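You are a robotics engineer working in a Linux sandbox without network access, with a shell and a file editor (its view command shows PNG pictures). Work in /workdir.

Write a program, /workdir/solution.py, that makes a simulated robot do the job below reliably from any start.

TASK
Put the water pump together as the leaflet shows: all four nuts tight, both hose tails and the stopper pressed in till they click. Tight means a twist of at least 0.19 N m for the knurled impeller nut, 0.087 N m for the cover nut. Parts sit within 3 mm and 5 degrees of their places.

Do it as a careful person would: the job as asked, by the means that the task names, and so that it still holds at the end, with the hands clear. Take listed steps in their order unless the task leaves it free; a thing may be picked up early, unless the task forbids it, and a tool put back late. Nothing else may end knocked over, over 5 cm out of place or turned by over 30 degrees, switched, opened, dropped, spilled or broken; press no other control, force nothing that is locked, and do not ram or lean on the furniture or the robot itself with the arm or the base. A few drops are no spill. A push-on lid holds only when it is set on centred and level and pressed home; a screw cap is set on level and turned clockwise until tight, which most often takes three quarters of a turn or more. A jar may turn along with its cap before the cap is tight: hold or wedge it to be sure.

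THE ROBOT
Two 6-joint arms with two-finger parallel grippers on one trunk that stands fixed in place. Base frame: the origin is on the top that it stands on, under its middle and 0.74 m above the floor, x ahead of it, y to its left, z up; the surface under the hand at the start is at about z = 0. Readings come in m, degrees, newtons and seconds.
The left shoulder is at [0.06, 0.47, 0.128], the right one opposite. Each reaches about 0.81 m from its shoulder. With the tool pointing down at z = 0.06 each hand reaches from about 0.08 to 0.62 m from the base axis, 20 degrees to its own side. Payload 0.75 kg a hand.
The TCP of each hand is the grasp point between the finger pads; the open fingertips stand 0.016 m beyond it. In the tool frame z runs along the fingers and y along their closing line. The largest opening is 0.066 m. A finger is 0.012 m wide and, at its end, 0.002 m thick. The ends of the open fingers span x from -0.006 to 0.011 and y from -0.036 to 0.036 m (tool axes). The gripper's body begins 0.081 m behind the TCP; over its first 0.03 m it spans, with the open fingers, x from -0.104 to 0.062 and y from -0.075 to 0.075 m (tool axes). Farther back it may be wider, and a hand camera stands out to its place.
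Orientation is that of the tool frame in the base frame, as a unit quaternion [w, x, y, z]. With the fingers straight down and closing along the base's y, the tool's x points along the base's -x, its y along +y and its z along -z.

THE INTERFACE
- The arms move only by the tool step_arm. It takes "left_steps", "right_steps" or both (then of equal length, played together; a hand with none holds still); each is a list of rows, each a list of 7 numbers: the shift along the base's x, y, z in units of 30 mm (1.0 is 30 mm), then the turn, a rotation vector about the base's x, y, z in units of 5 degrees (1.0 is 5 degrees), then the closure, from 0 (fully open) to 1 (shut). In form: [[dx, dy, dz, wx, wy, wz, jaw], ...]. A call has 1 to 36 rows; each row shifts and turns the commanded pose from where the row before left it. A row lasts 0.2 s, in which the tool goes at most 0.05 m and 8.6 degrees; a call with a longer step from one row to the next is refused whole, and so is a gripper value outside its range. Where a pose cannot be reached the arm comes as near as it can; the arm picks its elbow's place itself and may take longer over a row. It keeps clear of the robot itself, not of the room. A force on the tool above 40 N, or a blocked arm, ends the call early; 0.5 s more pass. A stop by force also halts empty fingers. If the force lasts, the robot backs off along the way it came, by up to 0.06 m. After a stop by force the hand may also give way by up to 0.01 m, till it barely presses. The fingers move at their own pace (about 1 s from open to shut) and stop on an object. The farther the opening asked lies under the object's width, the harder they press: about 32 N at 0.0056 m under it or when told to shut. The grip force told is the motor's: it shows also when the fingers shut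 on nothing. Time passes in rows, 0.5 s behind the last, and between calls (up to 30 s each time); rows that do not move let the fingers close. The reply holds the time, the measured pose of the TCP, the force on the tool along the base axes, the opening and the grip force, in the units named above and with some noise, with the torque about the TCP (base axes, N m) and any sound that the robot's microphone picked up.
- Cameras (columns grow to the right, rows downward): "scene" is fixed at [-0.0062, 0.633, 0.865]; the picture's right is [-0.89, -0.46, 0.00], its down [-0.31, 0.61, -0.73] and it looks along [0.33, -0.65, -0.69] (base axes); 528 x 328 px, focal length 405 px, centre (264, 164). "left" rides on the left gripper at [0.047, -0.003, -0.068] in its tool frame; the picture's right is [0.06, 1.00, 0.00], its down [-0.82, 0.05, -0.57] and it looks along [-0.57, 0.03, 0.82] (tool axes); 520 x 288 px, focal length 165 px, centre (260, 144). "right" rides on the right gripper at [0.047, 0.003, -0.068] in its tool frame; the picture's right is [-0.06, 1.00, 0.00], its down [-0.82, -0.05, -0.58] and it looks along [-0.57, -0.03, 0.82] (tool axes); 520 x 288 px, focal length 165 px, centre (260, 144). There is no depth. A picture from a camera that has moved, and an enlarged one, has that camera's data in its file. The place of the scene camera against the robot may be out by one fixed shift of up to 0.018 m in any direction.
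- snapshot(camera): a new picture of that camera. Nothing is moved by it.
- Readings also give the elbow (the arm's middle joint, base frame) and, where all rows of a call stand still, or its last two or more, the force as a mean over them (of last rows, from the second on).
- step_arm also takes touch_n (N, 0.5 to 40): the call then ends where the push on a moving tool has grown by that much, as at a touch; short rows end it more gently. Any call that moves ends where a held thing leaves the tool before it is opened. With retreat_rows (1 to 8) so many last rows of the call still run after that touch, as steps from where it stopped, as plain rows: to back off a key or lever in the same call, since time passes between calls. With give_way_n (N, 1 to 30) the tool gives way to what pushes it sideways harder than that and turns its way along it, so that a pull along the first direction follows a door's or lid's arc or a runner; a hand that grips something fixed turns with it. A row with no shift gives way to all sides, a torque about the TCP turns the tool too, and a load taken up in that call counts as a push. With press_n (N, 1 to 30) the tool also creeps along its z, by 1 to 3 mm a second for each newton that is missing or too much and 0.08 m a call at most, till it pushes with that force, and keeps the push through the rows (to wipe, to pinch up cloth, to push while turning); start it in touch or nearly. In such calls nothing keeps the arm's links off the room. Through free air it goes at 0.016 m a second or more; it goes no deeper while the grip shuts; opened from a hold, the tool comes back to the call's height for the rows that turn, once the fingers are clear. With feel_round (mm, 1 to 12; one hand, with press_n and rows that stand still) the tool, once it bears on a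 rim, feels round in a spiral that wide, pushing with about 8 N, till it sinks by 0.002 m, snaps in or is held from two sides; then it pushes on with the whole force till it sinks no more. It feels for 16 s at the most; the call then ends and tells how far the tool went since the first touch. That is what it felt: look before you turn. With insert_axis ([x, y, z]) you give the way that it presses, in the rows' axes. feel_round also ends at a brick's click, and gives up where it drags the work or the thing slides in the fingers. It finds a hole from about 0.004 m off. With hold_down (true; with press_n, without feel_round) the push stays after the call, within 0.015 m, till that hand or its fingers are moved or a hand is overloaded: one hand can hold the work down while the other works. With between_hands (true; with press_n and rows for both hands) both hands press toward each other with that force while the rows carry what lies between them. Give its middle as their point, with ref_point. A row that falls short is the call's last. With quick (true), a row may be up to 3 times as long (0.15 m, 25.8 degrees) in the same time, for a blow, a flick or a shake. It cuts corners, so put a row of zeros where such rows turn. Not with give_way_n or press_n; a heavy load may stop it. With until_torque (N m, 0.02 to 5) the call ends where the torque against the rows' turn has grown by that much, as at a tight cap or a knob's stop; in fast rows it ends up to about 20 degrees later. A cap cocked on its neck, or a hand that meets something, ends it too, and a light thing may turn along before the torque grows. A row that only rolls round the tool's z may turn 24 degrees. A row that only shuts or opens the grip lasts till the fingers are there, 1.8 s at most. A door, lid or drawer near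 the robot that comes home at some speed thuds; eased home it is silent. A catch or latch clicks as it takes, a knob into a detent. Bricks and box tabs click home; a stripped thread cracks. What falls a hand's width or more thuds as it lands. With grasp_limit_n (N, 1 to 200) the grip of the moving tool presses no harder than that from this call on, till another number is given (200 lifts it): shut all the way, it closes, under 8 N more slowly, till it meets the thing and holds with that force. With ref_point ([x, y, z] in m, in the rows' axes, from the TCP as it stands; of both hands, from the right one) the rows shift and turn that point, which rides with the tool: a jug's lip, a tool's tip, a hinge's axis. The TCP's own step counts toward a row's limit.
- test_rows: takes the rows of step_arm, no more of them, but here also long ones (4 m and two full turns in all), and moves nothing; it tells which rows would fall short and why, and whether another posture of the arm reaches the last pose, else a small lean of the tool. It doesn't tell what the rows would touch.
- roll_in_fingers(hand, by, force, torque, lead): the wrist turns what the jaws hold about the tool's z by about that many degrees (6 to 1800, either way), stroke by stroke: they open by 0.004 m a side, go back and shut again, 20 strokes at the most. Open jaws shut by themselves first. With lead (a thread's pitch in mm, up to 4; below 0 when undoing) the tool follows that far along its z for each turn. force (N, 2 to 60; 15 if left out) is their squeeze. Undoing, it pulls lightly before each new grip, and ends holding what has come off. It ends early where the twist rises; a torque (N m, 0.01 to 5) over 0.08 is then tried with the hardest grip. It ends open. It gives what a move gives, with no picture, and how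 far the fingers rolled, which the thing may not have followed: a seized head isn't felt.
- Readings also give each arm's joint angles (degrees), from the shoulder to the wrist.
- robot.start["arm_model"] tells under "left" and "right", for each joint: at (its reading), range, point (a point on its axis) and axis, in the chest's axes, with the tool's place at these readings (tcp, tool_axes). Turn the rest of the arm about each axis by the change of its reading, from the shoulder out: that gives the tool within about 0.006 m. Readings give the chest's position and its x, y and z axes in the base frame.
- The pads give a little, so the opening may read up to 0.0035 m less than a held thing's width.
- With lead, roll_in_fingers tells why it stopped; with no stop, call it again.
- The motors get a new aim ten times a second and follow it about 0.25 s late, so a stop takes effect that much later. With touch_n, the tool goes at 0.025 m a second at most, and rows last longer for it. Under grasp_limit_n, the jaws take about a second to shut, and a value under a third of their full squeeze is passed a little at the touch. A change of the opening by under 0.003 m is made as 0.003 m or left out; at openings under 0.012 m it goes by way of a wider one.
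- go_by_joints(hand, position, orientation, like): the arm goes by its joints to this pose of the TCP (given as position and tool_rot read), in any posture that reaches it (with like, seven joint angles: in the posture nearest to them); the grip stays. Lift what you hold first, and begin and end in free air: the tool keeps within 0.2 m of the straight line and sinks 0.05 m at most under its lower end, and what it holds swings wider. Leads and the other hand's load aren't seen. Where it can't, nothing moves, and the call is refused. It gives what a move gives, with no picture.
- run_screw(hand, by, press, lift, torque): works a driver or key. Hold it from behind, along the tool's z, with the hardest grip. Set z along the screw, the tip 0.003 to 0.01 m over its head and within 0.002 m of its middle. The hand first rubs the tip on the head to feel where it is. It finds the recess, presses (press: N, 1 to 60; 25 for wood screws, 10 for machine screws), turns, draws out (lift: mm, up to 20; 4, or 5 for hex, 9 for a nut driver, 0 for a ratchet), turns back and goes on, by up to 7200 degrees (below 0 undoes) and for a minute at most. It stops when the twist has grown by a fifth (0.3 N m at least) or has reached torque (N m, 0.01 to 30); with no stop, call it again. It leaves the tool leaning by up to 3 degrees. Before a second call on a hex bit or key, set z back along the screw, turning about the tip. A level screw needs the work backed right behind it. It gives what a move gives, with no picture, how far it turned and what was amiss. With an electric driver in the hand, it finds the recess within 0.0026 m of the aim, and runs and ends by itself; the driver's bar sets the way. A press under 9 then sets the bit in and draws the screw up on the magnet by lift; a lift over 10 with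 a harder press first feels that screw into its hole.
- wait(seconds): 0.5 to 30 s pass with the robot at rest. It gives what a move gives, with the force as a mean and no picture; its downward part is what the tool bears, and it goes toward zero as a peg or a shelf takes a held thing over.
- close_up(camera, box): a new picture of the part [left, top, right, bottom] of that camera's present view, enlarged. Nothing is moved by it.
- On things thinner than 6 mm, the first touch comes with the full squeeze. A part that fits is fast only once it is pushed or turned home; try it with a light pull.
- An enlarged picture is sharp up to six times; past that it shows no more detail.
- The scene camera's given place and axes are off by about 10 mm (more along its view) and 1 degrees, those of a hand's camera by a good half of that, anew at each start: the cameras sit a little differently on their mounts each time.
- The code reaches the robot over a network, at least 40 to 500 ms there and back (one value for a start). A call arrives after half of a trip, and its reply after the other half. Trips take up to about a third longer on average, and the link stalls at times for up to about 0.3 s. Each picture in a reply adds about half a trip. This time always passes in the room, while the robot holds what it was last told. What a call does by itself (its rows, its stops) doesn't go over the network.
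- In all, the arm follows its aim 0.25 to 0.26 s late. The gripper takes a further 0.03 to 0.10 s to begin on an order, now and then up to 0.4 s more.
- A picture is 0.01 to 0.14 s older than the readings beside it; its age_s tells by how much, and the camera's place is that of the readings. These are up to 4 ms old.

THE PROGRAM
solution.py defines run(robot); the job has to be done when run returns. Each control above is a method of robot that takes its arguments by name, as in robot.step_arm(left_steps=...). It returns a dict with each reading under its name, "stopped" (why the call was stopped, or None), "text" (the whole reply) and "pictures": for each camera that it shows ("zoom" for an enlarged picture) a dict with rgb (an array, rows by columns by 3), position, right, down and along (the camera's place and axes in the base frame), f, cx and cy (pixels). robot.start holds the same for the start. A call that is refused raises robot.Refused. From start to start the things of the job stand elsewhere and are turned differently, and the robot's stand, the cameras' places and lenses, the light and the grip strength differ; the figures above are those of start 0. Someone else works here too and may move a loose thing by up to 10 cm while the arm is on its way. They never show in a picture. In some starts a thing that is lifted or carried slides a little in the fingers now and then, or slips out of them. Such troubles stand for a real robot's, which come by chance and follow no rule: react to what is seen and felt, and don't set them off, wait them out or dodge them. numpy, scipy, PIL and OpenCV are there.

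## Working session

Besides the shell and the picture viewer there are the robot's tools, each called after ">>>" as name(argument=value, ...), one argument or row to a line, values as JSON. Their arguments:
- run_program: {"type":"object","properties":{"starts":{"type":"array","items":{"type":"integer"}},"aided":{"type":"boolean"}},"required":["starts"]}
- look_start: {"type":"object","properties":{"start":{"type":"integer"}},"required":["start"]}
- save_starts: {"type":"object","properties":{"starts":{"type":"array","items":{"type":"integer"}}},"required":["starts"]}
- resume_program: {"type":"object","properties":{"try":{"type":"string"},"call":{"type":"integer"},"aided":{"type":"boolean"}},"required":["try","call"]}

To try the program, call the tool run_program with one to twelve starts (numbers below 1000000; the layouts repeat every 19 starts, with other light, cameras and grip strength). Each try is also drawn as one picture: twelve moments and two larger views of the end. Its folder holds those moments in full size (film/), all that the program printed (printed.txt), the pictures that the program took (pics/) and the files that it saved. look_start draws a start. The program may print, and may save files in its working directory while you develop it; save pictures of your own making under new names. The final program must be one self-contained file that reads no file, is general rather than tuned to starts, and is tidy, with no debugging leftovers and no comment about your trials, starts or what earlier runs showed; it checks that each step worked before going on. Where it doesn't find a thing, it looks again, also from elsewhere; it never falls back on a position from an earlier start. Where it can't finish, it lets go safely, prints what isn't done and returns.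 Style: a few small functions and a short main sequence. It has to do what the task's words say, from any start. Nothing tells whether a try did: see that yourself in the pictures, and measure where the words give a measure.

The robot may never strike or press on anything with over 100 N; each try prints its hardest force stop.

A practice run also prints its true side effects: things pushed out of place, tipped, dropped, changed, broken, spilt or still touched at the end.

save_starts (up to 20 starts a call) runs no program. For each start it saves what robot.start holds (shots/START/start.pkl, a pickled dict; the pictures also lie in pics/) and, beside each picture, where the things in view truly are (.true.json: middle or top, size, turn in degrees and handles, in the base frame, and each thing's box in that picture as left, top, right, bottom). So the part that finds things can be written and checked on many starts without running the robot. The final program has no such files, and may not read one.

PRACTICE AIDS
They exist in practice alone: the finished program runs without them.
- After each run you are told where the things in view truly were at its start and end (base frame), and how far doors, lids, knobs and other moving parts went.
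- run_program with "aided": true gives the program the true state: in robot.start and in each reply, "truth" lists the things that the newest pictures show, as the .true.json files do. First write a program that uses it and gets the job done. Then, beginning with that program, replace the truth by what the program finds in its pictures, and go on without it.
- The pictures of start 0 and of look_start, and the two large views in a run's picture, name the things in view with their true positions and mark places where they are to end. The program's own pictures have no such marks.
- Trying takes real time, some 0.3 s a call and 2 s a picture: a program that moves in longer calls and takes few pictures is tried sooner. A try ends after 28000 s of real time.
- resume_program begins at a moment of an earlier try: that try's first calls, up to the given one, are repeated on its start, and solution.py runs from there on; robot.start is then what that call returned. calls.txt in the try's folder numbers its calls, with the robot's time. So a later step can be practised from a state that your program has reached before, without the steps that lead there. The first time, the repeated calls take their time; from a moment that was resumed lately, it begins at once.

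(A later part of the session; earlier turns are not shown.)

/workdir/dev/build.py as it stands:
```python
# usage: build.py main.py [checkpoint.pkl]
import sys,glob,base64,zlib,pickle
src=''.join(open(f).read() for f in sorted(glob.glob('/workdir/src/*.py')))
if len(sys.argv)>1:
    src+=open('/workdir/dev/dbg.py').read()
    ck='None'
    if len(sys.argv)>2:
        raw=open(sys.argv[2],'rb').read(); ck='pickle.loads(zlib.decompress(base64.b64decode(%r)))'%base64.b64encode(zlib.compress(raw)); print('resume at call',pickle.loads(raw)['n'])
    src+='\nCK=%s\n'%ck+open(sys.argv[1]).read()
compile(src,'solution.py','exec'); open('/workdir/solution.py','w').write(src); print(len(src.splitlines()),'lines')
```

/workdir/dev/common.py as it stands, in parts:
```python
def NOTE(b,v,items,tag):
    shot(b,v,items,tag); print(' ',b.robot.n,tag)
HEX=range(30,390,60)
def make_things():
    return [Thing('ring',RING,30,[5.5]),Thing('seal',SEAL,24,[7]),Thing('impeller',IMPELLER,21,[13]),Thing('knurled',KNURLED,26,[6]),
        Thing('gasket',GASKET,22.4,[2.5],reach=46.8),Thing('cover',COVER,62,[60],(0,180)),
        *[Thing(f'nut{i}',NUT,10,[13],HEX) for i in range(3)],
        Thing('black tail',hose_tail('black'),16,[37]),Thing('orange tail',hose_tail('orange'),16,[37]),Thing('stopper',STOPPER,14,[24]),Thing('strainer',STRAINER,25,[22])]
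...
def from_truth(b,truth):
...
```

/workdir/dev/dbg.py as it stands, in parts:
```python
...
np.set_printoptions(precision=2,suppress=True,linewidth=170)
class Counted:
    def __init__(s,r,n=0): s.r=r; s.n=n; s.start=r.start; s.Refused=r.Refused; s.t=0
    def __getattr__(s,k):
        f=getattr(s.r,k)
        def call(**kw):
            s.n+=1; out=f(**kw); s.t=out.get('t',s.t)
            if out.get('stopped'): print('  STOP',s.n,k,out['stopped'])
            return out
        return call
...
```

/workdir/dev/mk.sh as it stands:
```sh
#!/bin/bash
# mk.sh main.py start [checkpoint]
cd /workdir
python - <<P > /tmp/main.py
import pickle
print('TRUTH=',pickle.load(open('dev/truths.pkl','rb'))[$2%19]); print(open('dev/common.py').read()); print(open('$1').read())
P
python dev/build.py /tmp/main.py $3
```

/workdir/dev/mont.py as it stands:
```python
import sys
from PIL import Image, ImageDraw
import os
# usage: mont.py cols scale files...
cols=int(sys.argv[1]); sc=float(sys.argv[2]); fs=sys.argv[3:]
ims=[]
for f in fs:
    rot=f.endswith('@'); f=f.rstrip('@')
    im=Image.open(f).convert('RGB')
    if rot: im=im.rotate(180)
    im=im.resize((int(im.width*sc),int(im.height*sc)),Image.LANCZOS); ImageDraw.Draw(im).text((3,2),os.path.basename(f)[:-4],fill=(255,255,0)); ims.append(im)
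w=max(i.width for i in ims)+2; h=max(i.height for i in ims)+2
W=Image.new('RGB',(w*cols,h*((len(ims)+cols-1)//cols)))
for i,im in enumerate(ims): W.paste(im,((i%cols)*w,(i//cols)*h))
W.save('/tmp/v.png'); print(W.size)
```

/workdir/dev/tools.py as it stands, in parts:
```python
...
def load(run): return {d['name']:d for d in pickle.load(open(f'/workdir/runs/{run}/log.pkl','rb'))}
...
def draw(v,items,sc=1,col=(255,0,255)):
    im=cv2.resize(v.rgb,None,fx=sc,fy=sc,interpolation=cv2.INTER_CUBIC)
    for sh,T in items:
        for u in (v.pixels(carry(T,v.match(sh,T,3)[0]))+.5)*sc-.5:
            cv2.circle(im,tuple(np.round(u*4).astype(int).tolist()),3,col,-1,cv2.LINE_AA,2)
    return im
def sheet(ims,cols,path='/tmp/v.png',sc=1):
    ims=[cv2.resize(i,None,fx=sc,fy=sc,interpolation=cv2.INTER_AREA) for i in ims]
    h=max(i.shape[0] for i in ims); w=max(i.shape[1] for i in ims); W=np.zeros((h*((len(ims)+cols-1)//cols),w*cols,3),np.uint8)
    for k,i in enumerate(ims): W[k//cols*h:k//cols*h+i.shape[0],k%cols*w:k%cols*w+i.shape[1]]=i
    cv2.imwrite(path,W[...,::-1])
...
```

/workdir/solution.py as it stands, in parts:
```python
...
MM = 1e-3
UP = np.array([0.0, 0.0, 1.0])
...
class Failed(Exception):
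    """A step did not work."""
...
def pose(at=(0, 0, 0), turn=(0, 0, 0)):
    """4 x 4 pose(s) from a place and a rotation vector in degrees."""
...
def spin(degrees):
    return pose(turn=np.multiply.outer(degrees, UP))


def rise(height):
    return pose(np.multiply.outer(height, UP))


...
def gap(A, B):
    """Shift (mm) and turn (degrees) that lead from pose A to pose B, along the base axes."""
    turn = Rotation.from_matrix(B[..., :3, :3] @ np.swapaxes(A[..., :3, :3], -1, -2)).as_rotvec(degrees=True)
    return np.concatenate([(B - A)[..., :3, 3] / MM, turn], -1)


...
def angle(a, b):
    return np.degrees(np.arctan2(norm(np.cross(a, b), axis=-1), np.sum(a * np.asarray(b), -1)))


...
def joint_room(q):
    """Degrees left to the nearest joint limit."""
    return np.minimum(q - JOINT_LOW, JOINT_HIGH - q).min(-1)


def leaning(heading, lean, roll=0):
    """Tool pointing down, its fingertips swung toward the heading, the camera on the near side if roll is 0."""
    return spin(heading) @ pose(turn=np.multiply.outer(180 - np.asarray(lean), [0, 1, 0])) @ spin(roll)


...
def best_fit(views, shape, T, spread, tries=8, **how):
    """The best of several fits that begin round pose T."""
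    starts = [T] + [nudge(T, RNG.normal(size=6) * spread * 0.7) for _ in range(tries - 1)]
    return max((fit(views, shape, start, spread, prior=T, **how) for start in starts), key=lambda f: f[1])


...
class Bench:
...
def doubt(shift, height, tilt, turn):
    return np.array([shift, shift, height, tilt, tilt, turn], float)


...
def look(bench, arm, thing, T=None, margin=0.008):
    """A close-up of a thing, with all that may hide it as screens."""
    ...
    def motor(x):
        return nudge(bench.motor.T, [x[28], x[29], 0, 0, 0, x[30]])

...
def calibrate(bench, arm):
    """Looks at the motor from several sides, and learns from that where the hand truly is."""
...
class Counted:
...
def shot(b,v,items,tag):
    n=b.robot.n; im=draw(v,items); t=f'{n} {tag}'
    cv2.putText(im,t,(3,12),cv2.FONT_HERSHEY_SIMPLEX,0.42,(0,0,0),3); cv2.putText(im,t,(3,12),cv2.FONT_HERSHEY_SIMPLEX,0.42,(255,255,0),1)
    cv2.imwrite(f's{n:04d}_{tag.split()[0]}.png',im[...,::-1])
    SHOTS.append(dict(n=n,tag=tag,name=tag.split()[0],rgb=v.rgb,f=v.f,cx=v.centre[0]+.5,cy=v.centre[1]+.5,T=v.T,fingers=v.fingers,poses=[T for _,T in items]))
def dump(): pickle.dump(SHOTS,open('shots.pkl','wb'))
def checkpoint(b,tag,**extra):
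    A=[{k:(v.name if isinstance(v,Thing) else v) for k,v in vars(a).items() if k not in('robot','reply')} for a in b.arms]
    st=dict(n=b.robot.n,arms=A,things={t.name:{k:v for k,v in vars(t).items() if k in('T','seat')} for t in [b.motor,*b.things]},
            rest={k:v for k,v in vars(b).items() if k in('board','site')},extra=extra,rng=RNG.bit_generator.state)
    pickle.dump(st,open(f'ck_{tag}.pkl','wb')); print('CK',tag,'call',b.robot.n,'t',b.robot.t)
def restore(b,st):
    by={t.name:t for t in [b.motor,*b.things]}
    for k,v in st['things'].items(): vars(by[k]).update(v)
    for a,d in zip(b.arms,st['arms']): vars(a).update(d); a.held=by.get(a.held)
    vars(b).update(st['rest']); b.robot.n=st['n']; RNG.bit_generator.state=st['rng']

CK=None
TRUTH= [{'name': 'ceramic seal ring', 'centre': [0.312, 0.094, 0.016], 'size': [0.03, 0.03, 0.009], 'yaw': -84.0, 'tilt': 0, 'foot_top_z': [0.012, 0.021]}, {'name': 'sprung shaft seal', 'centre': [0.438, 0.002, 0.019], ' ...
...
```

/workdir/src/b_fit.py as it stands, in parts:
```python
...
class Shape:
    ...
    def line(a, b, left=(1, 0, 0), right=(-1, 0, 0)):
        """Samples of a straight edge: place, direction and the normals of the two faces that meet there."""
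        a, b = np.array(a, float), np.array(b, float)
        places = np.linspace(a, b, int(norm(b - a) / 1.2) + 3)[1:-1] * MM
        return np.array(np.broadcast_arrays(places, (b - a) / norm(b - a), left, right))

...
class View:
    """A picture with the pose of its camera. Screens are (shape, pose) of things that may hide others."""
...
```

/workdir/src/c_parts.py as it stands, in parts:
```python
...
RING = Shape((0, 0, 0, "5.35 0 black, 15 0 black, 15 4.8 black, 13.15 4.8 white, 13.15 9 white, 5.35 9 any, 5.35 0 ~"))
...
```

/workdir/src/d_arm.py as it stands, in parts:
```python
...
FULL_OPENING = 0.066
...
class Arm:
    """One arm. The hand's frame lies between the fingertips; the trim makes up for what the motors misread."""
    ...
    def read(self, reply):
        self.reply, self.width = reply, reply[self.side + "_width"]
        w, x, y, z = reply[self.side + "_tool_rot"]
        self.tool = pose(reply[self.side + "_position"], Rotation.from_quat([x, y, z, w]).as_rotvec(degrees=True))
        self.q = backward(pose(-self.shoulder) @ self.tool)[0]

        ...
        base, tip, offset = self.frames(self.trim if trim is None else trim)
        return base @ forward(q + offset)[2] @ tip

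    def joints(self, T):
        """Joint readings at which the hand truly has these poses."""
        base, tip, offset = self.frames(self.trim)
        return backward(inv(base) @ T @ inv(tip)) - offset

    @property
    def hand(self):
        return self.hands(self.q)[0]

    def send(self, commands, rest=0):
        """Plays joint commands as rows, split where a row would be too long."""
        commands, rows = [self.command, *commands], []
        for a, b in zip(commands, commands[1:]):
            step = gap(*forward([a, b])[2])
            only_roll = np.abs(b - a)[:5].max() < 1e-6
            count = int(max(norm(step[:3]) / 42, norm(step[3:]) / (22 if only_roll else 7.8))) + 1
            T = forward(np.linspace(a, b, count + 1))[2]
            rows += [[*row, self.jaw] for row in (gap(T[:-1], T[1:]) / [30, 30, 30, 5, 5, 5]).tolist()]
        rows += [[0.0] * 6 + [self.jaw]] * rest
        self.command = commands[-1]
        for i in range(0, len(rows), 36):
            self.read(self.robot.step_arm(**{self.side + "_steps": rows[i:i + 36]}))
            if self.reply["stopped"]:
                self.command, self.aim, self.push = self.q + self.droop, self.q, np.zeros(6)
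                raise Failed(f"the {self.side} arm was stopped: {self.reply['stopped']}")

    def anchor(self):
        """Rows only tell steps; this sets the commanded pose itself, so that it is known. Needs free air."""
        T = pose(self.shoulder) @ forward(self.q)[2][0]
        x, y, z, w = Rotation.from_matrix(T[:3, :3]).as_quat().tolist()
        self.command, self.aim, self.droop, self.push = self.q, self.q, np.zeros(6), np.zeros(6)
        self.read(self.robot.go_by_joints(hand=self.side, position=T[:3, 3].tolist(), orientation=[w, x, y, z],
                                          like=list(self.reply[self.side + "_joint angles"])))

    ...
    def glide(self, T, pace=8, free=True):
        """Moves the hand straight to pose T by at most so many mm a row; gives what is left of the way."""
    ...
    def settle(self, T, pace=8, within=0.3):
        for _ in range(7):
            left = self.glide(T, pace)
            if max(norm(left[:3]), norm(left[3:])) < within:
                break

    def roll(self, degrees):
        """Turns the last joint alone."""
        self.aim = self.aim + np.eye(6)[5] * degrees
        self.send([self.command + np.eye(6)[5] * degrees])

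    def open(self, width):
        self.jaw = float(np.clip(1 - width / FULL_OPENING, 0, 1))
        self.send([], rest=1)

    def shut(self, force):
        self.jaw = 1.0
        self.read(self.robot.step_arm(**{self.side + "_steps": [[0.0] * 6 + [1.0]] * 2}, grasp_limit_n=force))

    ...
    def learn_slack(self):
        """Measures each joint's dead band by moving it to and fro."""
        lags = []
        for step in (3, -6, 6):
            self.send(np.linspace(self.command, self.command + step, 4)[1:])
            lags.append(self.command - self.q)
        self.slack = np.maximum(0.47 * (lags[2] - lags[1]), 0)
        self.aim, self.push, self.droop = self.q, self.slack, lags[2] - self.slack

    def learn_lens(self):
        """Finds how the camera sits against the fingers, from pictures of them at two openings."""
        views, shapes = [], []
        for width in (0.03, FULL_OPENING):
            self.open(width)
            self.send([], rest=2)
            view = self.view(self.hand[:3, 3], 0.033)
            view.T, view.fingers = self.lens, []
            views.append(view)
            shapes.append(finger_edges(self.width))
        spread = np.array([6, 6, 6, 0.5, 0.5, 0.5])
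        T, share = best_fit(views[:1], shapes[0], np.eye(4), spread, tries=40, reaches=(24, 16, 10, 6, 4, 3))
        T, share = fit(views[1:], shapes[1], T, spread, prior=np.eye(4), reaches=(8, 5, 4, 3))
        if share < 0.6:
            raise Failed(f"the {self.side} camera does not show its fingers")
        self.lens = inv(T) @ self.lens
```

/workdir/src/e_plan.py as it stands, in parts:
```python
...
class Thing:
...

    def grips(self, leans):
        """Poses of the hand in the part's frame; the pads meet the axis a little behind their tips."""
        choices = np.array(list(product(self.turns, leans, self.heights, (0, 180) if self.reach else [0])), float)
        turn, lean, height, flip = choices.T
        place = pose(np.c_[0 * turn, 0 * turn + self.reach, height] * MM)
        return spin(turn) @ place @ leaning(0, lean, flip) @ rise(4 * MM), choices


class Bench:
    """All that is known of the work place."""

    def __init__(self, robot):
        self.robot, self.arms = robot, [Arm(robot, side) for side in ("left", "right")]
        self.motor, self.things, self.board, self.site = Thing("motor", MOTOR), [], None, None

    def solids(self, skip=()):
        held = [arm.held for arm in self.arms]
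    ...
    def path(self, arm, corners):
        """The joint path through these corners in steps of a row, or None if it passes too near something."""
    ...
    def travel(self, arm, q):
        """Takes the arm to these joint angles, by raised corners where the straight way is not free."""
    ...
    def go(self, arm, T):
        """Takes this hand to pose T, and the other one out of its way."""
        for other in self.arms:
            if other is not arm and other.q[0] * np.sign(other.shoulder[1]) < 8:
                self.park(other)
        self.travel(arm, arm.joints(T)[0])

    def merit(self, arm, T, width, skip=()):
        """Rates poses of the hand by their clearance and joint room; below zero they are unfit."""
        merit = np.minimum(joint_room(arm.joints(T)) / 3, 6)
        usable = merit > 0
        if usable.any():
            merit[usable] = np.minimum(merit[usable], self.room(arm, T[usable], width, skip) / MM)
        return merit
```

```bash
cd /workdir && python - <<'E'
s=open('src/d_arm.py').read()
a=s.index('        lags = []\n'); b=s.index('    def learn_lens')
s=s[:a]+'''        lags = []
        for step in (2, -4, 4):
            self.send(np.linspace(self.command, self.command + step, 13)[1:])
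            lags.append(self.command - self.q)
        self.slack = 0.46 * (lags[2] - lags[1]).clip(0.2, 3)
        self.aim, self.push, self.droop = self.q, self.slack, lags[2] - self.slack

'''+s[b:]
s=s.replace('''    def roll(self''','''    def relax(self):
        """Commands the joints to where they are, so that the hand neither pushes nor creeps."""
        self.aim, self.push = self.q, np.zeros(6)
        self.send([self.q + self.droop])

    def roll(self''')
open('src/d_arm.py','w').write(s)
s=open('src/e_plan.py').read()
a=s.index('    def grips'); b=s.index('class Bench')
s=s[:a]+'''    @property
    def opening(self):
        return min(self.width + 0.012, FULL_OPENING)

    def grips(self, leans):
        """Poses of the hand in the part's frame, and a cost for each: a deep, upright grip is best."""
        turn, lean, height, depth, flip = np.array(list(product(
            self.turns, leans, self.heights, (4, 2, 0), (0, 180) if self.reach else [0])), float).T
        place = pose(np.c_[0 * turn, 0 * turn + self.reach, height] * MM)
        cost = np.abs(lean) / 40 + (4 - depth) / 2 + np.abs(height - self.heights[0]) / 3
        return spin(turn) @ place @ leaning(0, lean, flip) @ rise(depth * MM), cost


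'''+s[b:]
a=s.index('    def merit')
s=s[:a]+'''    def merit(self, arm, T, width, skip=()):
        """Rates poses of the hand by their clearance and joint room; at -inf they are unfit."""
        shape, T = T.shape[:-2], T.reshape(-1, 4, 4)
        slack, room = joint_room(arm.joints(T)), np.zeros(len(T))
        if np.any(slack > 2):
            room[slack > 2] = self.room(arm, T[slack > 2], width, skip) / MM
        return np.where(room > 0.6, -2 / np.maximum(room, 0.1) - 12 / np.maximum(slack, 1), -np.inf).reshape(shape)
'''
open('src/e_plan.py','w').write(s)
E
cat > src/g_handle.py <<'E'

# ---------------------------------------------------------------- picking and placing

LEANS = (0, 15, -15, 30, -30, 45, -45, 55, -55)
STANDOFF = 0.045


def locate(bench, arm, thing, spread, least=0.4):
    """Fits the thing's pose to a close-up from where the hand is."""
    view = look(bench, arm, thing, margin=1.5 * spread[0] * MM + 0.002)
    reach = view.f * spread[0] * MM / norm(thing.middle - view.T[:3, 3])
    T, share = best_fit([view], thing.shape, thing.T, spread, tries=16, reaches=[r for r in (24, 16, 10) if r < 2 * reach] + [6, 4, 3])
    NOTE(bench, view, [(thing.shape, T)], f"{thing.name} {share:.2f} {gap(thing.T, T)}")
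    if share < least:
        raise Failed(f"the {thing.name} is not where it should be")
    thing.T = T


def check_hold(bench, arm, spread=doubt(1.5, 1.5, 4, 3)):
    """Sees how the part sits in the fingers."""
    thing = arm.held
    if abs(arm.width - thing.width + 0.0015) > 0.004:
        raise Failed(f"the {thing.name} is not in the fingers")
    thing.T = arm.hand @ arm.hold
    before = arm.hand
    locate(bench, arm, thing, spread)
    arm.hold = inv(arm.hand) @ thing.T


def reach_merit(bench, arm, thing, goals, grips, lift):
    """For each grip (rows) and goal (columns): how well the hand can bring the part down there."""
    T = goals[None] @ grips[:, None]
    return sum(bench.merit(arm, rise(h) @ T, thing.width + 0.006, [thing]) for h in (0, lift))


def choose_grip(bench, thing, goals, lift, leans=LEANS):
    """The best (merit, arm, grip) to take the thing from where it lies to one of the goals."""
    options = []
    for arm in bench.arms:
        grips, cost = thing.grips(leans)
        merit = sum(bench.merit(arm, thing.T @ grips @ rise(-back), thing.opening) for back in (0, STANDOFF)) - cost
        fit_to_pick = [i for i in np.argsort(-merit) if merit[i] > -np.inf]
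        fit_to_pick = fit_to_pick[:30] + fit_to_pick[30::len(fit_to_pick) // 50 + 1]
        if fit_to_pick:
            merit = merit[fit_to_pick] + reach_merit(bench, arm, thing, goals, grips[fit_to_pick], lift).max(1)
            options.append((merit.max(), arm, grips[fit_to_pick[merit.argmax()]]))
    return max(options, key=lambda option: option[0], default=(-np.inf, None, None))


def pick(bench, arm, thing, grip):
    arm.open(thing.opening)
    bench.go(arm, thing.T @ grip @ rise(-STANDOFF))
    locate(bench, arm, thing, doubt(5, 3, 3, 5))
    arm.settle(thing.T @ grip @ rise(-0.022), within=0.8)
    locate(bench, arm, thing, doubt(1.5, 1.5, 2, 2))
    arm.glide(thing.T @ grip @ rise(-0.008), 4)
    arm.settle(thing.T @ grip, 2, within=0.4)
    arm.relax()
    arm.shut(thing.force)
    print("  shut", arm.width, arm.reply[arm.side + "_grip_force"], gap(arm.hand, thing.T @ grip))
    arm.held, arm.hold = thing, inv(arm.hand) @ thing.T
    arm.glide(rise(0.04) @ arm.hand, 5)
    check_hold(bench, arm)


def lower(arm, goal, heights):
    """Brings the held part down the goal's axis, stage by stage."""
    for h in heights:
        left = arm.glide(goal @ rise(h * MM) @ inv(arm.hold), 2.5)
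        print("  lower", h, left, arm.reply[arm.side + "_force"], arm.width)


def release(arm):
    thing = arm.held
    thing.T = arm.hand @ arm.hold
    arm.relax()
    arm.open(min(thing.width + 0.007, FULL_OPENING))
    arm.held = None
E
cat > dev/m3.py <<'E'
SPINS=spin(np.arange(0,360,15))
def mount(b,th,z,entry,stages):
    lift=(entry+25)*MM
    m,a,g=choose_grip(b,th,b.motor.T@rise(z*MM)@SPINS,lift); print(th.name,m,a and a.side,angle(g[:3,2],-UP),g[:3,3]*1e3)
    pick(b,a,th,g)
    seats=rise(z*MM)@SPINS
    seat=seats[reach_merit(b,a,th,b.motor.T@seats,inv(a.hold)[None],lift)[0].argmax()]
    b.go(a,b.motor.T@seat@rise(lift)@inv(a.hold))
    a.settle(b.motor.T@seat@rise(lift-0.008)@inv(a.hold),within=.8)
    check_hold(b,a); locate(b,a,b.motor,doubt(2,2,1,1))
    a.settle(b.motor.T@seat@rise((entry+3)*MM)@inv(a.hold),3)
    lower(a,b.motor.T@seat,stages)
    v=look(b,a,b.motor,margin=-.03); NOTE(b,v,[],'low')
    release(a)
    a.glide(rise(0.05)@a.hand,5)
    locate(b,a,th,doubt(1,3,2,1),0); print(th.name,'seat',gap(b.motor.T@seat,th.T))
def run(robot):
    b=Bench(Counted(robot)); b.things=make_things(); from_truth(b,TRUTH); T={t.name:t for t in b.things}
    try:
        if CK: restore(b,CK)
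        else:
          for a in b.arms[::-1]:
            b.travel(a,np.array([np.copysign(25,a.shoulder[1]),-8,102,0,78,0.]))
            a.anchor(); a.learn_slack(); a.learn_lens()
            calibrate(b,a)
          checkpoint(b,'cal')
        mount(b,T['ring'],0,47,[44,38,30,20,10,4,1]); checkpoint(b,'ring')
        mount(b,T['seal'],9,38,[35,29,21,12,4,1]); checkpoint(b,'seal')
        mount(b,T['impeller'],23,24,[21,15,8,4,1]); checkpoint(b,'imp')
    except Exception: traceback.print_exc()
    dump()
E
python - <<'E'
s=open('/workdir/dev/common.py').read()
s=s.replace("30,[5.5])","30,[5.5,7])").replace("24,[7])","24,[7,9])").replace("IMPELLER,21,[13]","IMPELLER,57,[5.5,7]").replace("26,[6])","26,[6,8])")
s=s.replace("shot(b,v,items,tag); print(' ',b.robot.n,tag)","shot(b,v,items,tag)\n    if not tag.startswith('calib'): print(' ',b.robot.n,tag)")
s+='''
np.set_printoptions(precision=1)
'''
open('/workdir/dev/common.py','w').write(s)
E
dev/mk.sh dev/m3.py 0; python - <<'E'
exec(open('/workdir/solution.py').read())
class R: start=pickle.load(open('/workdir/shots/0/start.pkl','rb')); Refused=Exception
b=Bench(R); b.things=make_things(); from_truth(b,TRUTH)
for th in b.things[:4]:
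    t=time.time(); m,a,g=choose_grip(b,th,b.motor.T@rise(0.01)@SPINS,0.06); print(th.name,m,a and (a.side,angle(g[:3,2],-UP),g[:3,3]*1e3),time.time()-t)
E
```

```text
873 lines
ring -4.415552923076258 ('right', np.float64(15.000000000000014), array([0.5, 0.9, 3.1])) 1.0729362964630127
seal -3.3609669417029573 ('right', np.float64(15.000000000000014), array([0.7, 0.7, 3.1])) 0.8259303569793701
impeller -4.288651835094554 ('right', np.float64(15.000000000000014), array([ 0.9, -0.5,  3.1])) 1.000810146331787
knurled -4.4851250491131776 ('right', np.float64(30.00000000000001), array([-1.7,  1. ,  4.5])) 0.4240415096282959
```

>>> run_program(
  starts=[0],
)

```text
start 0: the program ran to its end; ended at 168 s after 78 calls; force stops 0; side effects: wet end seat is still touched; picture: runs/016_start0/film.png
truly, at the start (base frame, m): ceramic seal ring middle [0.312, 0.094, 0.016], turned -84.0 degrees; sprung shaft seal middle [0.438, 0.002, 0.019], turned -85.0 degrees; brass impeller middle [0.202, 0.141, 0.019], turned 12.0 degrees; pump gasket middle [0.4, 0.095, 0.026], turned -90.0 degrees; pump cover middle [0.364, -0.424, 0.046], turned -46.0 degrees; inlet strainer middle [0.369, -0.277, 0.028], turned 25.0 degrees; knurled impeller nut middle [0.48, -0.179, 0.018], turned 180.0 degrees; cover nut middle [0.282, 0.016, 0.017], turned -177.0 degrees; cover nut middle [0.422, -0.238, 0.017], turned -177.0 degrees; cover nut middle [0.495, -0.133, 0.017], turned -176.0 degrees; black hose tail middle [0.17, -0.347, 0.014], turned 62.0 degrees; orange hose tail middle [0.491, -0.069, 0.026], turned 33.0 degrees; priming stopper middle [0.203, -0.145, 0.019], turned 133.0 degrees; pump motor middle [0.33, -0.15, 0.098], turned -90.0 degrees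; pump work board middle [0.475, -0.15, 0.006], turned -90.0 degrees; nut driver middle [0.5, -0.35, 0.027], turned -90.0 degrees
truly, at the end (base frame, m): ceramic seal ring middle [0.313, 0.093, 0.044], turned -62.0 degrees; sprung shaft seal middle [0.438, 0.002, 0.019], turned -85.0 degrees; brass impeller middle [0.202, 0.141, 0.019], turned 12.0 degrees; pump gasket middle [0.4, 0.095, 0.026], turned -90.0 degrees; pump cover middle [0.364, -0.424, 0.046], turned -46.0 degrees; knurled impeller nut middle [0.48, -0.179, 0.018], turned 180.0 degrees; cover nut middle [0.282, 0.016, 0.017], turned -177.0 degrees; cover nut middle [0.495, -0.133, 0.017], turned -176.0 degrees; black hose tail middle [0.17, -0.347, 0.014], turned 62.0 degrees; orange hose tail middle [0.491, -0.069, 0.026], turned 33.0 degrees; priming stopper middle [0.203, -0.145, 0.019], turned 133.0 degrees; gasket rest middle [0.4, 0.095, 0.018], turned -90.0 degrees; pump motor middle [0.33, -0.15, 0.098], turned -90.0 degrees; pump work board middle [0.475, -0.15, 0.006], turned -90.0 degrees; pump leaflet middle [0.644, -0.02, 0.145], turned -90.0 degrees
right [ 0.   0.1 -0.4 -0.1 -0.1  1.5 -0.  -0.3 -0.5  0.2 -2.5 -0.   0.  -0.5] [0.2 0.5 0.6 0.2 0.6 0.5] [0.2 0.8 0.2 0.1 0.4 0.2]
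left [-0.1 -0.4 -0.5  0.5  1.   0.8 -0.2 -0.2  0.1  0.3 -2.9  0.1  0.7 -2.9] [0.4 0.6 1.1 0.7 0.9 0.4] [0.2 0.7 0.3 0.1 0.3 0.1]
CK cal call 54 t 132.0
ring -4.9773034704981995 right 15.000000000000014 [0.4 0.4 5.1]
  58 ring 0.83 [-3.4  1.5 -0.6 -0.3  0.   0. ]
  66 ring 0.77 [-0.3  0.2 -0.4  0.  -0.1  0. ]
  shut 0.0269 17.6 [ 0.1 -0.6 -0.5 -0.1  0.1 -0.1]
  78 ring 0.23 [-1.4  1.5  0.7 -0.4  3.3 -0.1]
Traceback (most recent call last):
  File "solution.py", line 868, in run
    mount(b,T['ring'],0,47,[44,38,30,20,10,4,1]); checkpoint(b,'ring')
    ~~~~~^^^^^^^^^^^^^^^^^^^^^^^^^^^^^^^^^^^^^^^
  File "solution.py", line 846, in mount
    pick(b,a,th,g)
    ~~~~^^^^^^^^^^
  File "solution.py", line 765, in pick
    check_hold(bench, arm)
    ~~~~~~~~~~^^^^^^^^^^^^
  File "solution.py", line 728, in check_hold
    locate(bench, arm, thing, spread)
    ~~~~~~^^^^^^^^^^^^^^^^^^^^^^^^^^^
  File "solution.py", line 717, in locate
    raise Failed(f"the {thing.name} is not where it should be")
<run_path>.Failed: the ring is not where it should be
```

```bash
cd /workdir && python dev/mont.py 3 1 runs/016_start0/s*ring*.png; sed -n 55,80p runs/016_start0/calls.txt | tr '\n' ';'
```

```text
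(1566, 290)
55 134.8 s step_arm;56 140.6 s step_arm;57 146.2 s step_arm;58 146.4 s close_up;59 147.8 s step_arm;60 148.7 s step_arm;61 149.5 s step_arm;62 150.4 s step_arm;63 151.2 s step_arm;64 152.1 s step_arm;65 153.0 s step_arm;66 153.1 s close_up;67 155.3 s step_arm;68 156.6 s step_arm;69 157.4 s step_arm;70 158.5 s step_arm;71 159.5 s step_arm;72 160.6 s step_arm;73 161.6 s step_arm;74 162.5 s step_arm;75 163.3 s step_arm;76 165.0 s step_arm;77 167.4 s step_arm;78 167.6 s close_up;
```

View /tmp/v.png

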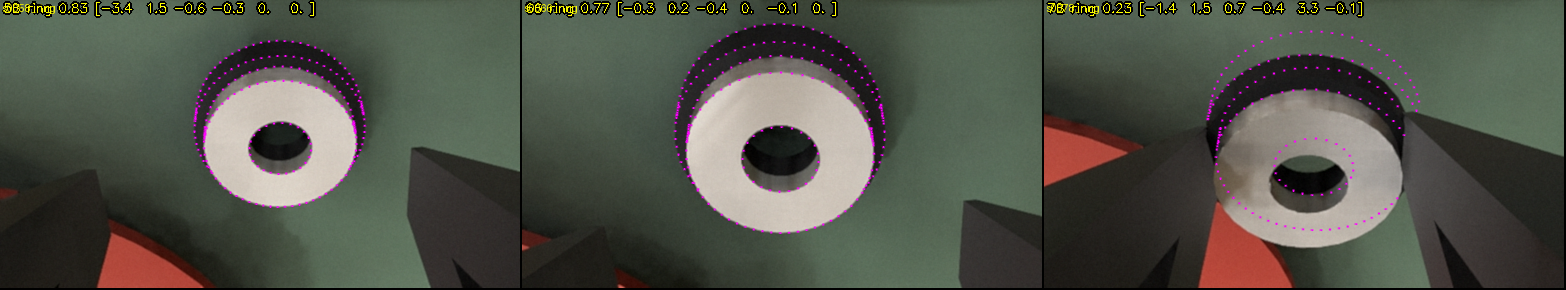

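```bash
cd /workdir && cat > dev/off.py <<'E'
import glob
for f in sorted(glob.glob('/workdir/src/*.py')): exec(open(f).read())
exec(open('/workdir/dev/tools.py').read())
def shots(run): 
    out={}
    for s in pickle.load(open(f'/workdir/runs/{run}/shots.pkl','rb')):
        v=View(s,s['T'],s['fingers']); v.poses=s['poses']; v.tag=s['tag']; v.name=s['name']; out[s['n']]=v
    return out
def ck(run,tag): return pickle.load(open(f'/workdir/runs/{run}/ck_{tag}.pkl','rb'))
E
python - <<'E'
exec(open('/workdir/dev/off.py').read())
S=shots('016_start0'); lens=ck('016_start0','cal')['arms'][1]['lens']
v=S[78]; T,s=best_fit([v],RING,v.poses[0],doubt(4,4,8,1),tries=100,reaches=(24,16,10,6,4,3))
H=v.T@inv(lens); print(s,T[:3,3]*1e3,T[:3,2],'hand',H[:3,3]*1e3,H[:3,2]); print((inv(H)@T)[:3,3]*1e3,(inv(H)@T)[:3,2]); print(S[66].poses[0][:3,3]*1e3)
sheet([draw(v,[(RING,T)],2)],1)
E
```

```text
0.7108789804021224 [309.45  94.39  38.39] [-0.    0.04  1.  ] hand [307.77  92.56  43.53] [ 0.16  0.17 -0.97]
[-1.24 -0.07  5.57] [-0.26  0.01 -0.97]
[308.37  95.7   10.49]
```

View /tmp/v.png

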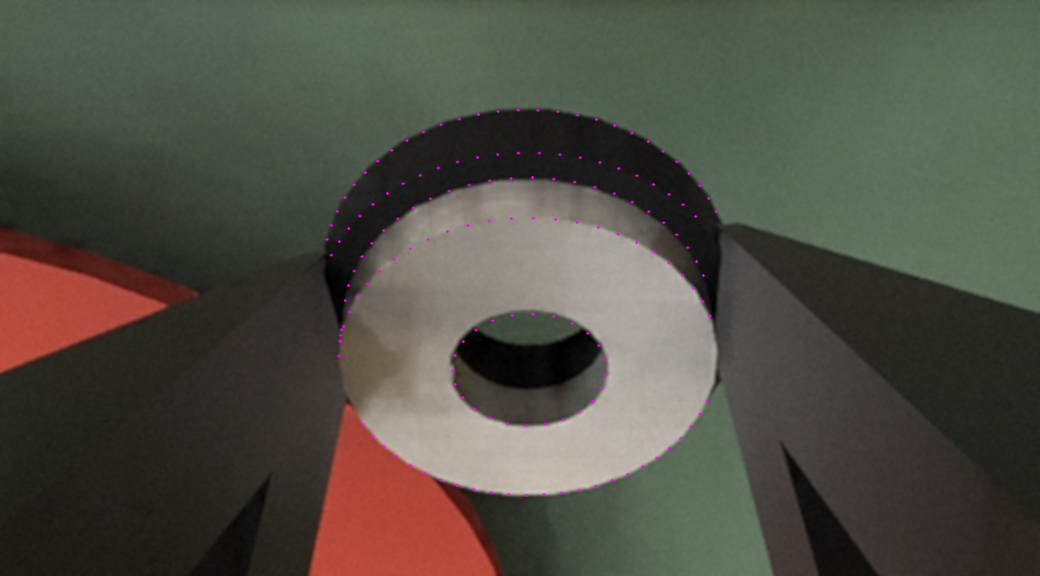

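```bash
cd /workdir && cat >> dev/common.py <<'E'
VERB=[0]
_drive=Arm.drive
def drive(s,path,free=True):
    q0=s.q; _drive(s,path,free)
    if VERB[0]:
        with np.printoptions(precision=2): print('   ',s.robot.n,'want',path[-1]-q0,'err',s.q-path[-1],'droop',s.droop,np.sign(s.push).astype(int),'F',s.reply[s.side+'_force'])
Arm.drive=drive
E
sed -i "s/        mount(b,T\['ring'\]/        VERB[0]=1; mount(b,T['ring']/" dev/m3.py; dev/mk.sh dev/m3.py 0 runs/016_start0/ck_cal.pkl
```

```text
resume at call 54
880 lines
```

>>> resume_program(
  try="016_start0",
  call=54,
)

```text
start 0: the program crashed; ended at 132 s after 0 calls; force stops 0; side effects: none; picture: runs/017_start0/film.png
truly, at the start (base frame, m): ceramic seal ring middle [0.312, 0.094, 0.016], turned -84.0 degrees; sprung shaft seal middle [0.438, 0.002, 0.019], turned -85.0 degrees; brass impeller middle [0.202, 0.141, 0.019], turned 12.0 degrees; pump gasket middle [0.4, 0.095, 0.026], turned -90.0 degrees; pump cover middle [0.364, -0.424, 0.046], turned -46.0 degrees; inlet strainer middle [0.369, -0.277, 0.028], turned 25.0 degrees; knurled impeller nut middle [0.48, -0.179, 0.018], turned 180.0 degrees; cover nut middle [0.282, 0.016, 0.017], turned -177.0 degrees; cover nut middle [0.422, -0.238, 0.017], turned -177.0 degrees; cover nut middle [0.495, -0.133, 0.017], turned -176.0 degrees; black hose tail middle [0.17, -0.347, 0.014], turned 62.0 degrees; orange hose tail middle [0.491, -0.069, 0.026], turned 33.0 degrees; priming stopper middle [0.203, -0.145, 0.019], turned 133.0 degrees; pump motor middle [0.33, -0.15, 0.098], turned -90.0 degrees; pump work board middle [0.475, -0.15, 0.006], turned -90.0 degrees; nut driver middle [0.5, -0.35, 0.027], turned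 -90.0 degrees
truly, at the end (base frame, m): ceramic seal ring middle [0.312, 0.094, 0.016], turned -84.0 degrees; sprung shaft seal middle [0.438, 0.002, 0.019], turned -85.0 degrees; pump gasket middle [0.4, 0.095, 0.026], turned -90.0 degrees; pump cover middle [0.364, -0.424, 0.046], turned -46.0 degrees; inlet strainer middle [0.369, -0.277, 0.028], turned 25.0 degrees; knurled impeller nut middle [0.48, -0.179, 0.018], turned 180.0 degrees; cover nut middle [0.282, 0.016, 0.017], turned -177.0 degrees; cover nut middle [0.422, -0.238, 0.017], turned -177.0 degrees; cover nut middle [0.495, -0.133, 0.017], turned -176.0 degrees; black hose tail middle [0.17, -0.347, 0.014], turned 62.0 degrees; orange hose tail middle [0.491, -0.069, 0.026], turned 33.0 degrees; priming stopper middle [0.203, -0.145, 0.019], turned 133.0 degrees; pump motor middle [0.33, -0.15, 0.098], turned -90.0 degrees; pump work board middle [0.475, -0.15, 0.006], turned -90.0 degrees; gasket rest middle [0.4, 0.095, 0.018], turned -90.0 degrees; pump leaflet middle [0.644, -0.02, 0.145], turned -90.0 degrees
Traceback (most recent call last):
  File "solution.py", line 866, in run
    b=Bench(Counted(robot)); b.things=make_things(); from_truth(b,TRUTH); T={t.name:t for t in b.things}
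  File "solution.py", line 560, in __init__
    self.robot, self.arms = robot, [Arm(robot, side) for side in ("left", "right")]
                                    ~~~^^^^^^^^^^^^^
  File "solution.py", line 369, in __init__
    picture = start["pictures"][side]
              ~~~~~~~~~~~~~~~~~^^^^^^
KeyError: 'left'
```

```bash
cd /workdir && python - <<'E'
import pickle,numpy as np
d=pickle.load(open('shots/0/start.pkl','rb'))
d.pop('text'); d['pictures']={k:{kk:(np.array(vv).tolist() if kk!='rgb' else None) for kk,vv in v.items()} for k,v in d['pictures'].items()}
s=open('dev/dbg.py').read()
s=s.replace("class Counted:","START0=%r\nfor _p in START0['pictures'].values(): _p['rgb']=np.zeros((288,520,3),np.uint8)\nclass Counted:"%d)
s=s.replace("s.start=r.start;","s.start=START0 if CK else r.start;")
open('dev/dbg.py','w').write(s)
E
dev/mk.sh dev/m3.py 0 runs/016_start0/ck_cal.pkl
```

```text
resume at call 54
882 lines
```

>>> resume_program(
  try="016_start0",
  call=54,
)

```text
start 0: the program ran to its end; ended at 163 s after 18 calls; force stops 0; side effects: wet end seat is still touched; picture: runs/018_start0/film.png
truly, at the start (base frame, m): ceramic seal ring middle [0.312, 0.094, 0.016], turned -84.0 degrees; sprung shaft seal middle [0.438, 0.002, 0.019], turned -85.0 degrees; brass impeller middle [0.202, 0.141, 0.019], turned 12.0 degrees; pump gasket middle [0.4, 0.095, 0.026], turned -90.0 degrees; pump cover middle [0.364, -0.424, 0.046], turned -46.0 degrees; inlet strainer middle [0.369, -0.277, 0.028], turned 25.0 degrees; knurled impeller nut middle [0.48, -0.179, 0.018], turned 180.0 degrees; cover nut middle [0.282, 0.016, 0.017], turned -177.0 degrees; cover nut middle [0.422, -0.238, 0.017], turned -177.0 degrees;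 cover nut middle [0.495, -0.133, 0.017], turned -176.0 degrees; black hose tail middle [0.17, -0.347, 0.014], turned 62.0 degrees; orange hose tail middle [0.491, -0.069, 0.026], turned 33.0 degrees; priming stopper middle [0.203, -0.145, 0.019], turned 133.0 degrees; pump motor middle [0.33, -0.15, 0.098], turned -90.0 degrees; pump work board middle [0.475, -0.15, 0.006], turned -90.0 degrees; nut driver middle [0.5, -0.35, 0.027], turned -90.0 degrees
truly, at the end (base frame, m): ceramic seal ring middle [0.31, 0.094, 0.056], turned -84.0 degrees; sprung shaft seal middle [0.438, 0.002, 0.019], turned -85.0 degrees; brass impeller middle [0.202, 0.141, 0.019], turned 12.0 degrees; pump gasket middle [0.4, 0.095, 0.026], turned -90.0 degrees; pump cover middle [0.364, -0.424, 0.046], turned -46.0 degrees; knurled impeller nut middle [0.48, -0.179, 0.018], turned 180.0 degrees; cover nut middle [0.495, -0.133, 0.017], turned -176.0 degrees; black hose tail middle [0.17, -0.347, 0.014], turned 62.0 degrees; orange hose tail middle [0.491, -0.069, 0.026], turned 33.0 degrees; priming stopper middle [0.203, -0.145, 0.019], turned 133.0 degrees; gasket rest middle [0.4, 0.095, 0.018], turned -90.0 degrees; pump motor middle [0.33, -0.15, 0.098], turned -90.0 degrees; pump work board middle [0.475, -0.15, 0.006], turned -90.0 degrees; pump leaflet middle [0.644, -0.02, 0.145], turned -90.0 degrees
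0.75 -0.15] droop [ 0.13 -1.93  0.44 -0.18 -0.29  0.19] [ 1  1 -1 -1 -1 -1] F [-6.1, -17.6, -0.9]
  60 ring 0.75 [-0.2 -0.1  0.2  0.   0.4 -0. ]
    61 want [-0.28  1.09  0.54  0.5  -1.69 -0.11] err [-0.01 -0.68  0.46 -0.45 -0.45 -0.01] droop [ 0.14 -1.25 -0.02  0.27  0.15  0.2 ] [-1  1  1  1 -1 -1] F [0.7, 4.0, 3.1]
    62 want [-0.05  1.64 -0.81  0.44 -0.17  0.  ] err [-0.04  0.16  0.15  0.22  0.02 -0.11] droop [ 0.18 -1.41 -0.17  0.05  0.13  0.31] [-1  1 -1  1 -1 -1] F [-7.2, -15.3, 0.2]
    63 want [ 0.04 -0.16 -0.15 -0.22 -0.02  0.11] err [ 0.02  0.28 -0.21  0.36  0.12  0.15] droop [ 0.16 -1.69  0.04 -0.31  0.01  0.16] [ 1 -1 -1 -1 -1  1] F [-3.1, -7.3, -3.5]
    64 want [-0.02 -0.28  0.21 -0.36 -0.12 -0.15] err [ 0.12  0.27 -0.22 -0.3   0.11 -0.1 ] droop [ 0.05 -1.96  0.25 -0.02 -0.1   0.26] [ 1 -1  1 -1 -1 -1] F [7.2, 16.4, 0.6]
    65 want [-0.12 -0.27  0.22  0.3  -0.11  0.1 ] err [-0.08  0.35 -0.25 -0.19  0.13 -0.11] droop [ 0.13 -2.3   0.5   0.18 -0.23  0.36] [-1 -1  1  1 -1  1] F [5.0, 12.9, -1.5]
    66 want [ 0.08 -0.35  0.25  0.19 -0.13  0.11] err [-0.08  0.07  0.4   0.27 -0.37  0.22] droop [ 0.21 -2.37  0.1  -0.09  0.14  0.14] [ 1 -1  1  1 -1  1] F [8.7, 19.6, -1.3]
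    67 want [ 0.08 -0.07 -0.4  -0.27  0.37 -0.22] err [ 0.05 -0.23  0.14  0.04  0.76 -0.03] droop [ 0.16 -2.14 -0.04 -0.13 -0.61  0.17] [ 1 -1 -1 -1  1 -1] F [-0.7, -4.0, -4.9]
    68 want [-0.05  0.23 -0.14 -0.04 -0.76  0.03] err [-0.05 -0.27  0.14 -0.1  -0.68 -0.08] droop [ 0.21 -1.87 -0.18 -0.03  0.07  0.25] [-1  1 -1 -1 -1  1] F [-6.6, -14.4, -1.1]
  shut 0.025 18.4 [-1.5 -3.1 -7.1 -1.1  0.2  0.2]
    71 want [ 0.   -0.89 -5.96  0.2   6.83 -0.62] err [ 0.02  0.47 -0.11 -0.1   0.72  0.01] droop [ 0.2  -2.34 -0.06  0.08 -0.65  0.24] [ 0 -1 -1  1  1 -1] F [-0.1, -0.8, -5.1]
  72 ring 0.33 [-0.5  2.5  0.   1.2 -0.5  0. ]
Traceback (most recent call last):
  File "solution.py", line 877, in run
    VERB[0]=1; mount(b,T['ring'],0,47,[44,38,30,20,10,4,1]); checkpoint(b,'ring')
               ~~~~~^^^^^^^^^^^^^^^^^^^^^^^^^^^^^^^^^^^^^^^
  File "solution.py", line 855, in mount
    pick(b,a,th,g)
    ~~~~^^^^^^^^^^
  File "solution.py", line 765, in pick
    check_hold(bench, arm)
    ~~~~~~~~~~^^^^^^^^^^^^
  File "solution.py", line 728, in check_hold
    locate(bench, arm, thing, spread)
    ~~~~~~^^^^^^^^^^^^^^^^^^^^^^^^^^^
  File "solution.py", line 717, in locate
    raise Failed(f"the {thing.name} is not where it should be")
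<run_path>.Failed: the ring is not where it should be
```

```bash
cd /workdir && cat > dev/m4.py <<'E'
def run(robot):
    b=Bench(Counted(robot)); b.things=make_things(); from_truth(b,TRUTH); log=[]
    try:
        a=b.arms[1]
        b.travel(a,np.array([50,15,55,0,90,0.])); a.anchor(); c0=a.command.copy()
        amp=np.array([1,2.4,1.6,1,1.2,1])
        us=np.r_[np.linspace(0,1,16)[1:],np.linspace(1,-1,31)[1:],np.linspace(-1,1,31)[1:],np.linspace(1,-1,31)[1:]]
        for u in us:
            a.send([c0+amp*u]); log.append((a.command-c0,a.q-c0,a.reply['right_force']))
    except Exception: traceback.print_exc()
    pickle.dump(log,open('hyst.pkl','wb'))
E
dev/mk.sh dev/m4.py 0; cat > dev/plot.py <<'E'
import numpy as np,cv2
def plot(series,title='',w=420,h=300,dots=True):
    im=np.full((h,w,3),255,np.uint8); X=np.concatenate([s[0] for s in series]); Y=np.concatenate([s[1] for s in series])
    x0,x1,y0,y1=X.min(),X.max(),Y.min(),Y.max(); f=lambda x,y:(int(30+(x-x0)/(x1-x0+1e-9)*(w-40)),int(h-20-(y-y0)/(y1-y0+1e-9)*(h-45)))
    cv2.line(im,f(x0,0),f(x1,0),(200,200,200))
    for s,c in zip(series,[(200,0,0),(0,140,0),(0,0,220),(0,0,0),(200,0,200),(0,160,200)]*3):
        P=[f(x,y) for x,y in zip(*s)]
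        for p,q in zip(P,P[1:]): cv2.line(im,p,q,c,1,cv2.LINE_AA)
        if dots:
            for p in P: cv2.circle(im,p,2,c,-1)
    cv2.putText(im,f'{title} x {x0:.2f}..{x1:.2f} y {y0:.2f}..{y1:.2f}',(3,14),0,0.45,(0,0,0),1); return im
E
```

```text
862 lines
```

>>> run_program(
  starts=[0,3],
)

```text
start 0: the program ran to its end; ended at 94 s after 107 calls; force stops 0; side effects: none; picture: runs/019_start0/film.png
truly, at the start (base frame, m): ceramic seal ring middle [0.312, 0.094, 0.016], turned -84.0 degrees; sprung shaft seal middle [0.438, 0.002, 0.019], turned -85.0 degrees; brass impeller middle [0.202, 0.141, 0.019], turned 12.0 degrees; pump gasket middle [0.4, 0.095, 0.026], turned -90.0 degrees; pump cover middle [0.364, -0.424, 0.046], turned -46.0 degrees; inlet strainer middle [0.369, -0.277, 0.028], turned 25.0 degrees; knurled impeller nut middle [0.48, -0.179, 0.018], turned 180.0 degrees; cover nut middle [0.282, 0.016, 0.017], turned -177.0 degrees; cover nut middle [0.422, -0.238, 0.017], turned -177.0 degrees; cover nut middle [0.495, -0.133, 0.017], turned -176.0 degrees; black hose tail middle [0.17, -0.347, 0.014], turned 62.0 degrees; orange hose tail middle [0.491, -0.069, 0.026], turned 33.0 degrees; priming stopper middle [0.203, -0.145, 0.019], turned 133.0 degrees; pump motor middle [0.33, -0.15, 0.098], turned -90.0 degrees; pump work board middle [0.475, -0.15, 0.006], turned -90.0 degrees; nut driver middle [0.5, -0.35, 0.027], turned -90.0 degrees
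truly, at the end (base frame, m): ceramic seal ring middle [0.312, 0.094, 0.016], turned -84.0 degrees; sprung shaft seal middle [0.438, 0.002, 0.019], turned -85.0 degrees; brass impeller middle [0.202, 0.141, 0.019], turned 12.0 degrees; pump gasket middle [0.4, 0.095, 0.026], turned -90.0 degrees; pump cover middle [0.364, -0.424, 0.046], turned -46.0 degrees; knurled impeller nut middle [0.48, -0.179, 0.018], turned 180.0 degrees; cover nut middle [0.282, 0.016, 0.017], turned -177.0 degrees; cover nut middle [0.495, -0.133, 0.017], turned -176.0 degrees; black hose tail middle [0.17, -0.347, 0.014], turned 62.0 degrees; orange hose tail middle [0.491, -0.069, 0.026], turned 33.0 degrees; priming stopper middle [0.203, -0.145, 0.019], turned 133.0 degrees; pump motor middle [0.33, -0.15, 0.098], turned -90.0 degrees; pump work board middle [0.475, -0.15, 0.006], turned -90.0 degrees; pump leaflet middle [0.644, -0.02, 0.145], turned -90.0 degrees; gasket rest middle [0.4, 0.095, 0.018], turned -90.0 degrees; nut driver middle [0.5, -0.35, 0.027], turned -90.0 degrees

start 3: the program ran to its end; ended at 86 s after 107 calls; force stops 0; side effects: none; picture: runs/019_start3/film.png
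truly, at the start (base frame, m): ceramic seal ring middle [0.21, -0.011, 0.016], turned -32.0 degrees; sprung shaft seal middle [0.209, 0.226, 0.019], turned -43.0 degrees; brass impeller middle [0.286, 0.368, 0.019], turned -26.0 degrees; pump gasket middle [0.4, 0.295, 0.026], turned -90.0 degrees; pump cover middle [0.37, -0.271, 0.046], turned 177.0 degrees; inlet strainer middle [0.336, 0.193, 0.028], turned -46.0 degrees; knurled impeller nut middle [0.187, 0.062, 0.006], turned -95.0 degrees; cover nut middle [0.22, -0.132, 0.017], turned -176.0 degrees; cover nut middle [0.227, 0.081, 0.017], turned -176.0 degrees; cover nut middle [0.384, -0.058, 0.017], turned -175.0 degrees; black hose tail middle [0.208, 0.142, 0.026], turned 81.0 degrees; orange hose tail middle [0.474, 0.113, 0.026], turned 67.0 degrees; priming stopper middle [0.19, -0.3, 0.007], turned -60.0 degrees; pump motor middle [0.33, 0.05, 0.098], turned -90.0 degrees; pump work board middle [0.475, 0.05, 0.006], turned -90.0 degrees; gasket rest middle [0.4, 0.295, 0.018], turned -90.0 degrees
truly, at the end (base frame, m): ceramic seal ring middle [0.21, -0.011, 0.016], turned -32.0 degrees; sprung shaft seal middle [0.209, 0.226, 0.019], turned -43.0 degrees; brass impeller middle [0.286, 0.368, 0.019], turned -26.0 degrees; pump gasket middle [0.4, 0.295, 0.026], turned -90.0 degrees; pump cover middle [0.37, -0.271, 0.046], turned 177.0 degrees; inlet strainer middle [0.336, 0.193, 0.028], turned -46.0 degrees; knurled impeller nut middle [0.187, 0.062, 0.006], turned -95.0 degrees; cover nut middle [0.22, -0.132, 0.017], turned -176.0 degrees; cover nut middle [0.227, 0.081, 0.017], turned -176.0 degrees; cover nut middle [0.384, -0.058, 0.017], turned -175.0 degrees; black hose tail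 middle [0.208, 0.142, 0.026], turned 81.0 degrees; orange hose tail middle [0.474, 0.113, 0.026], turned 67.0 degrees; priming stopper middle [0.19, -0.3, 0.007], turned -60.0 degrees; pump motor middle [0.33, 0.05, 0.098], turned -90.0 degrees; nut driver middle [0.5, -0.15, 0.027], turned -90.0 degrees; pump work board middle [0.475, 0.05, 0.006], turned -90.0 degrees
```

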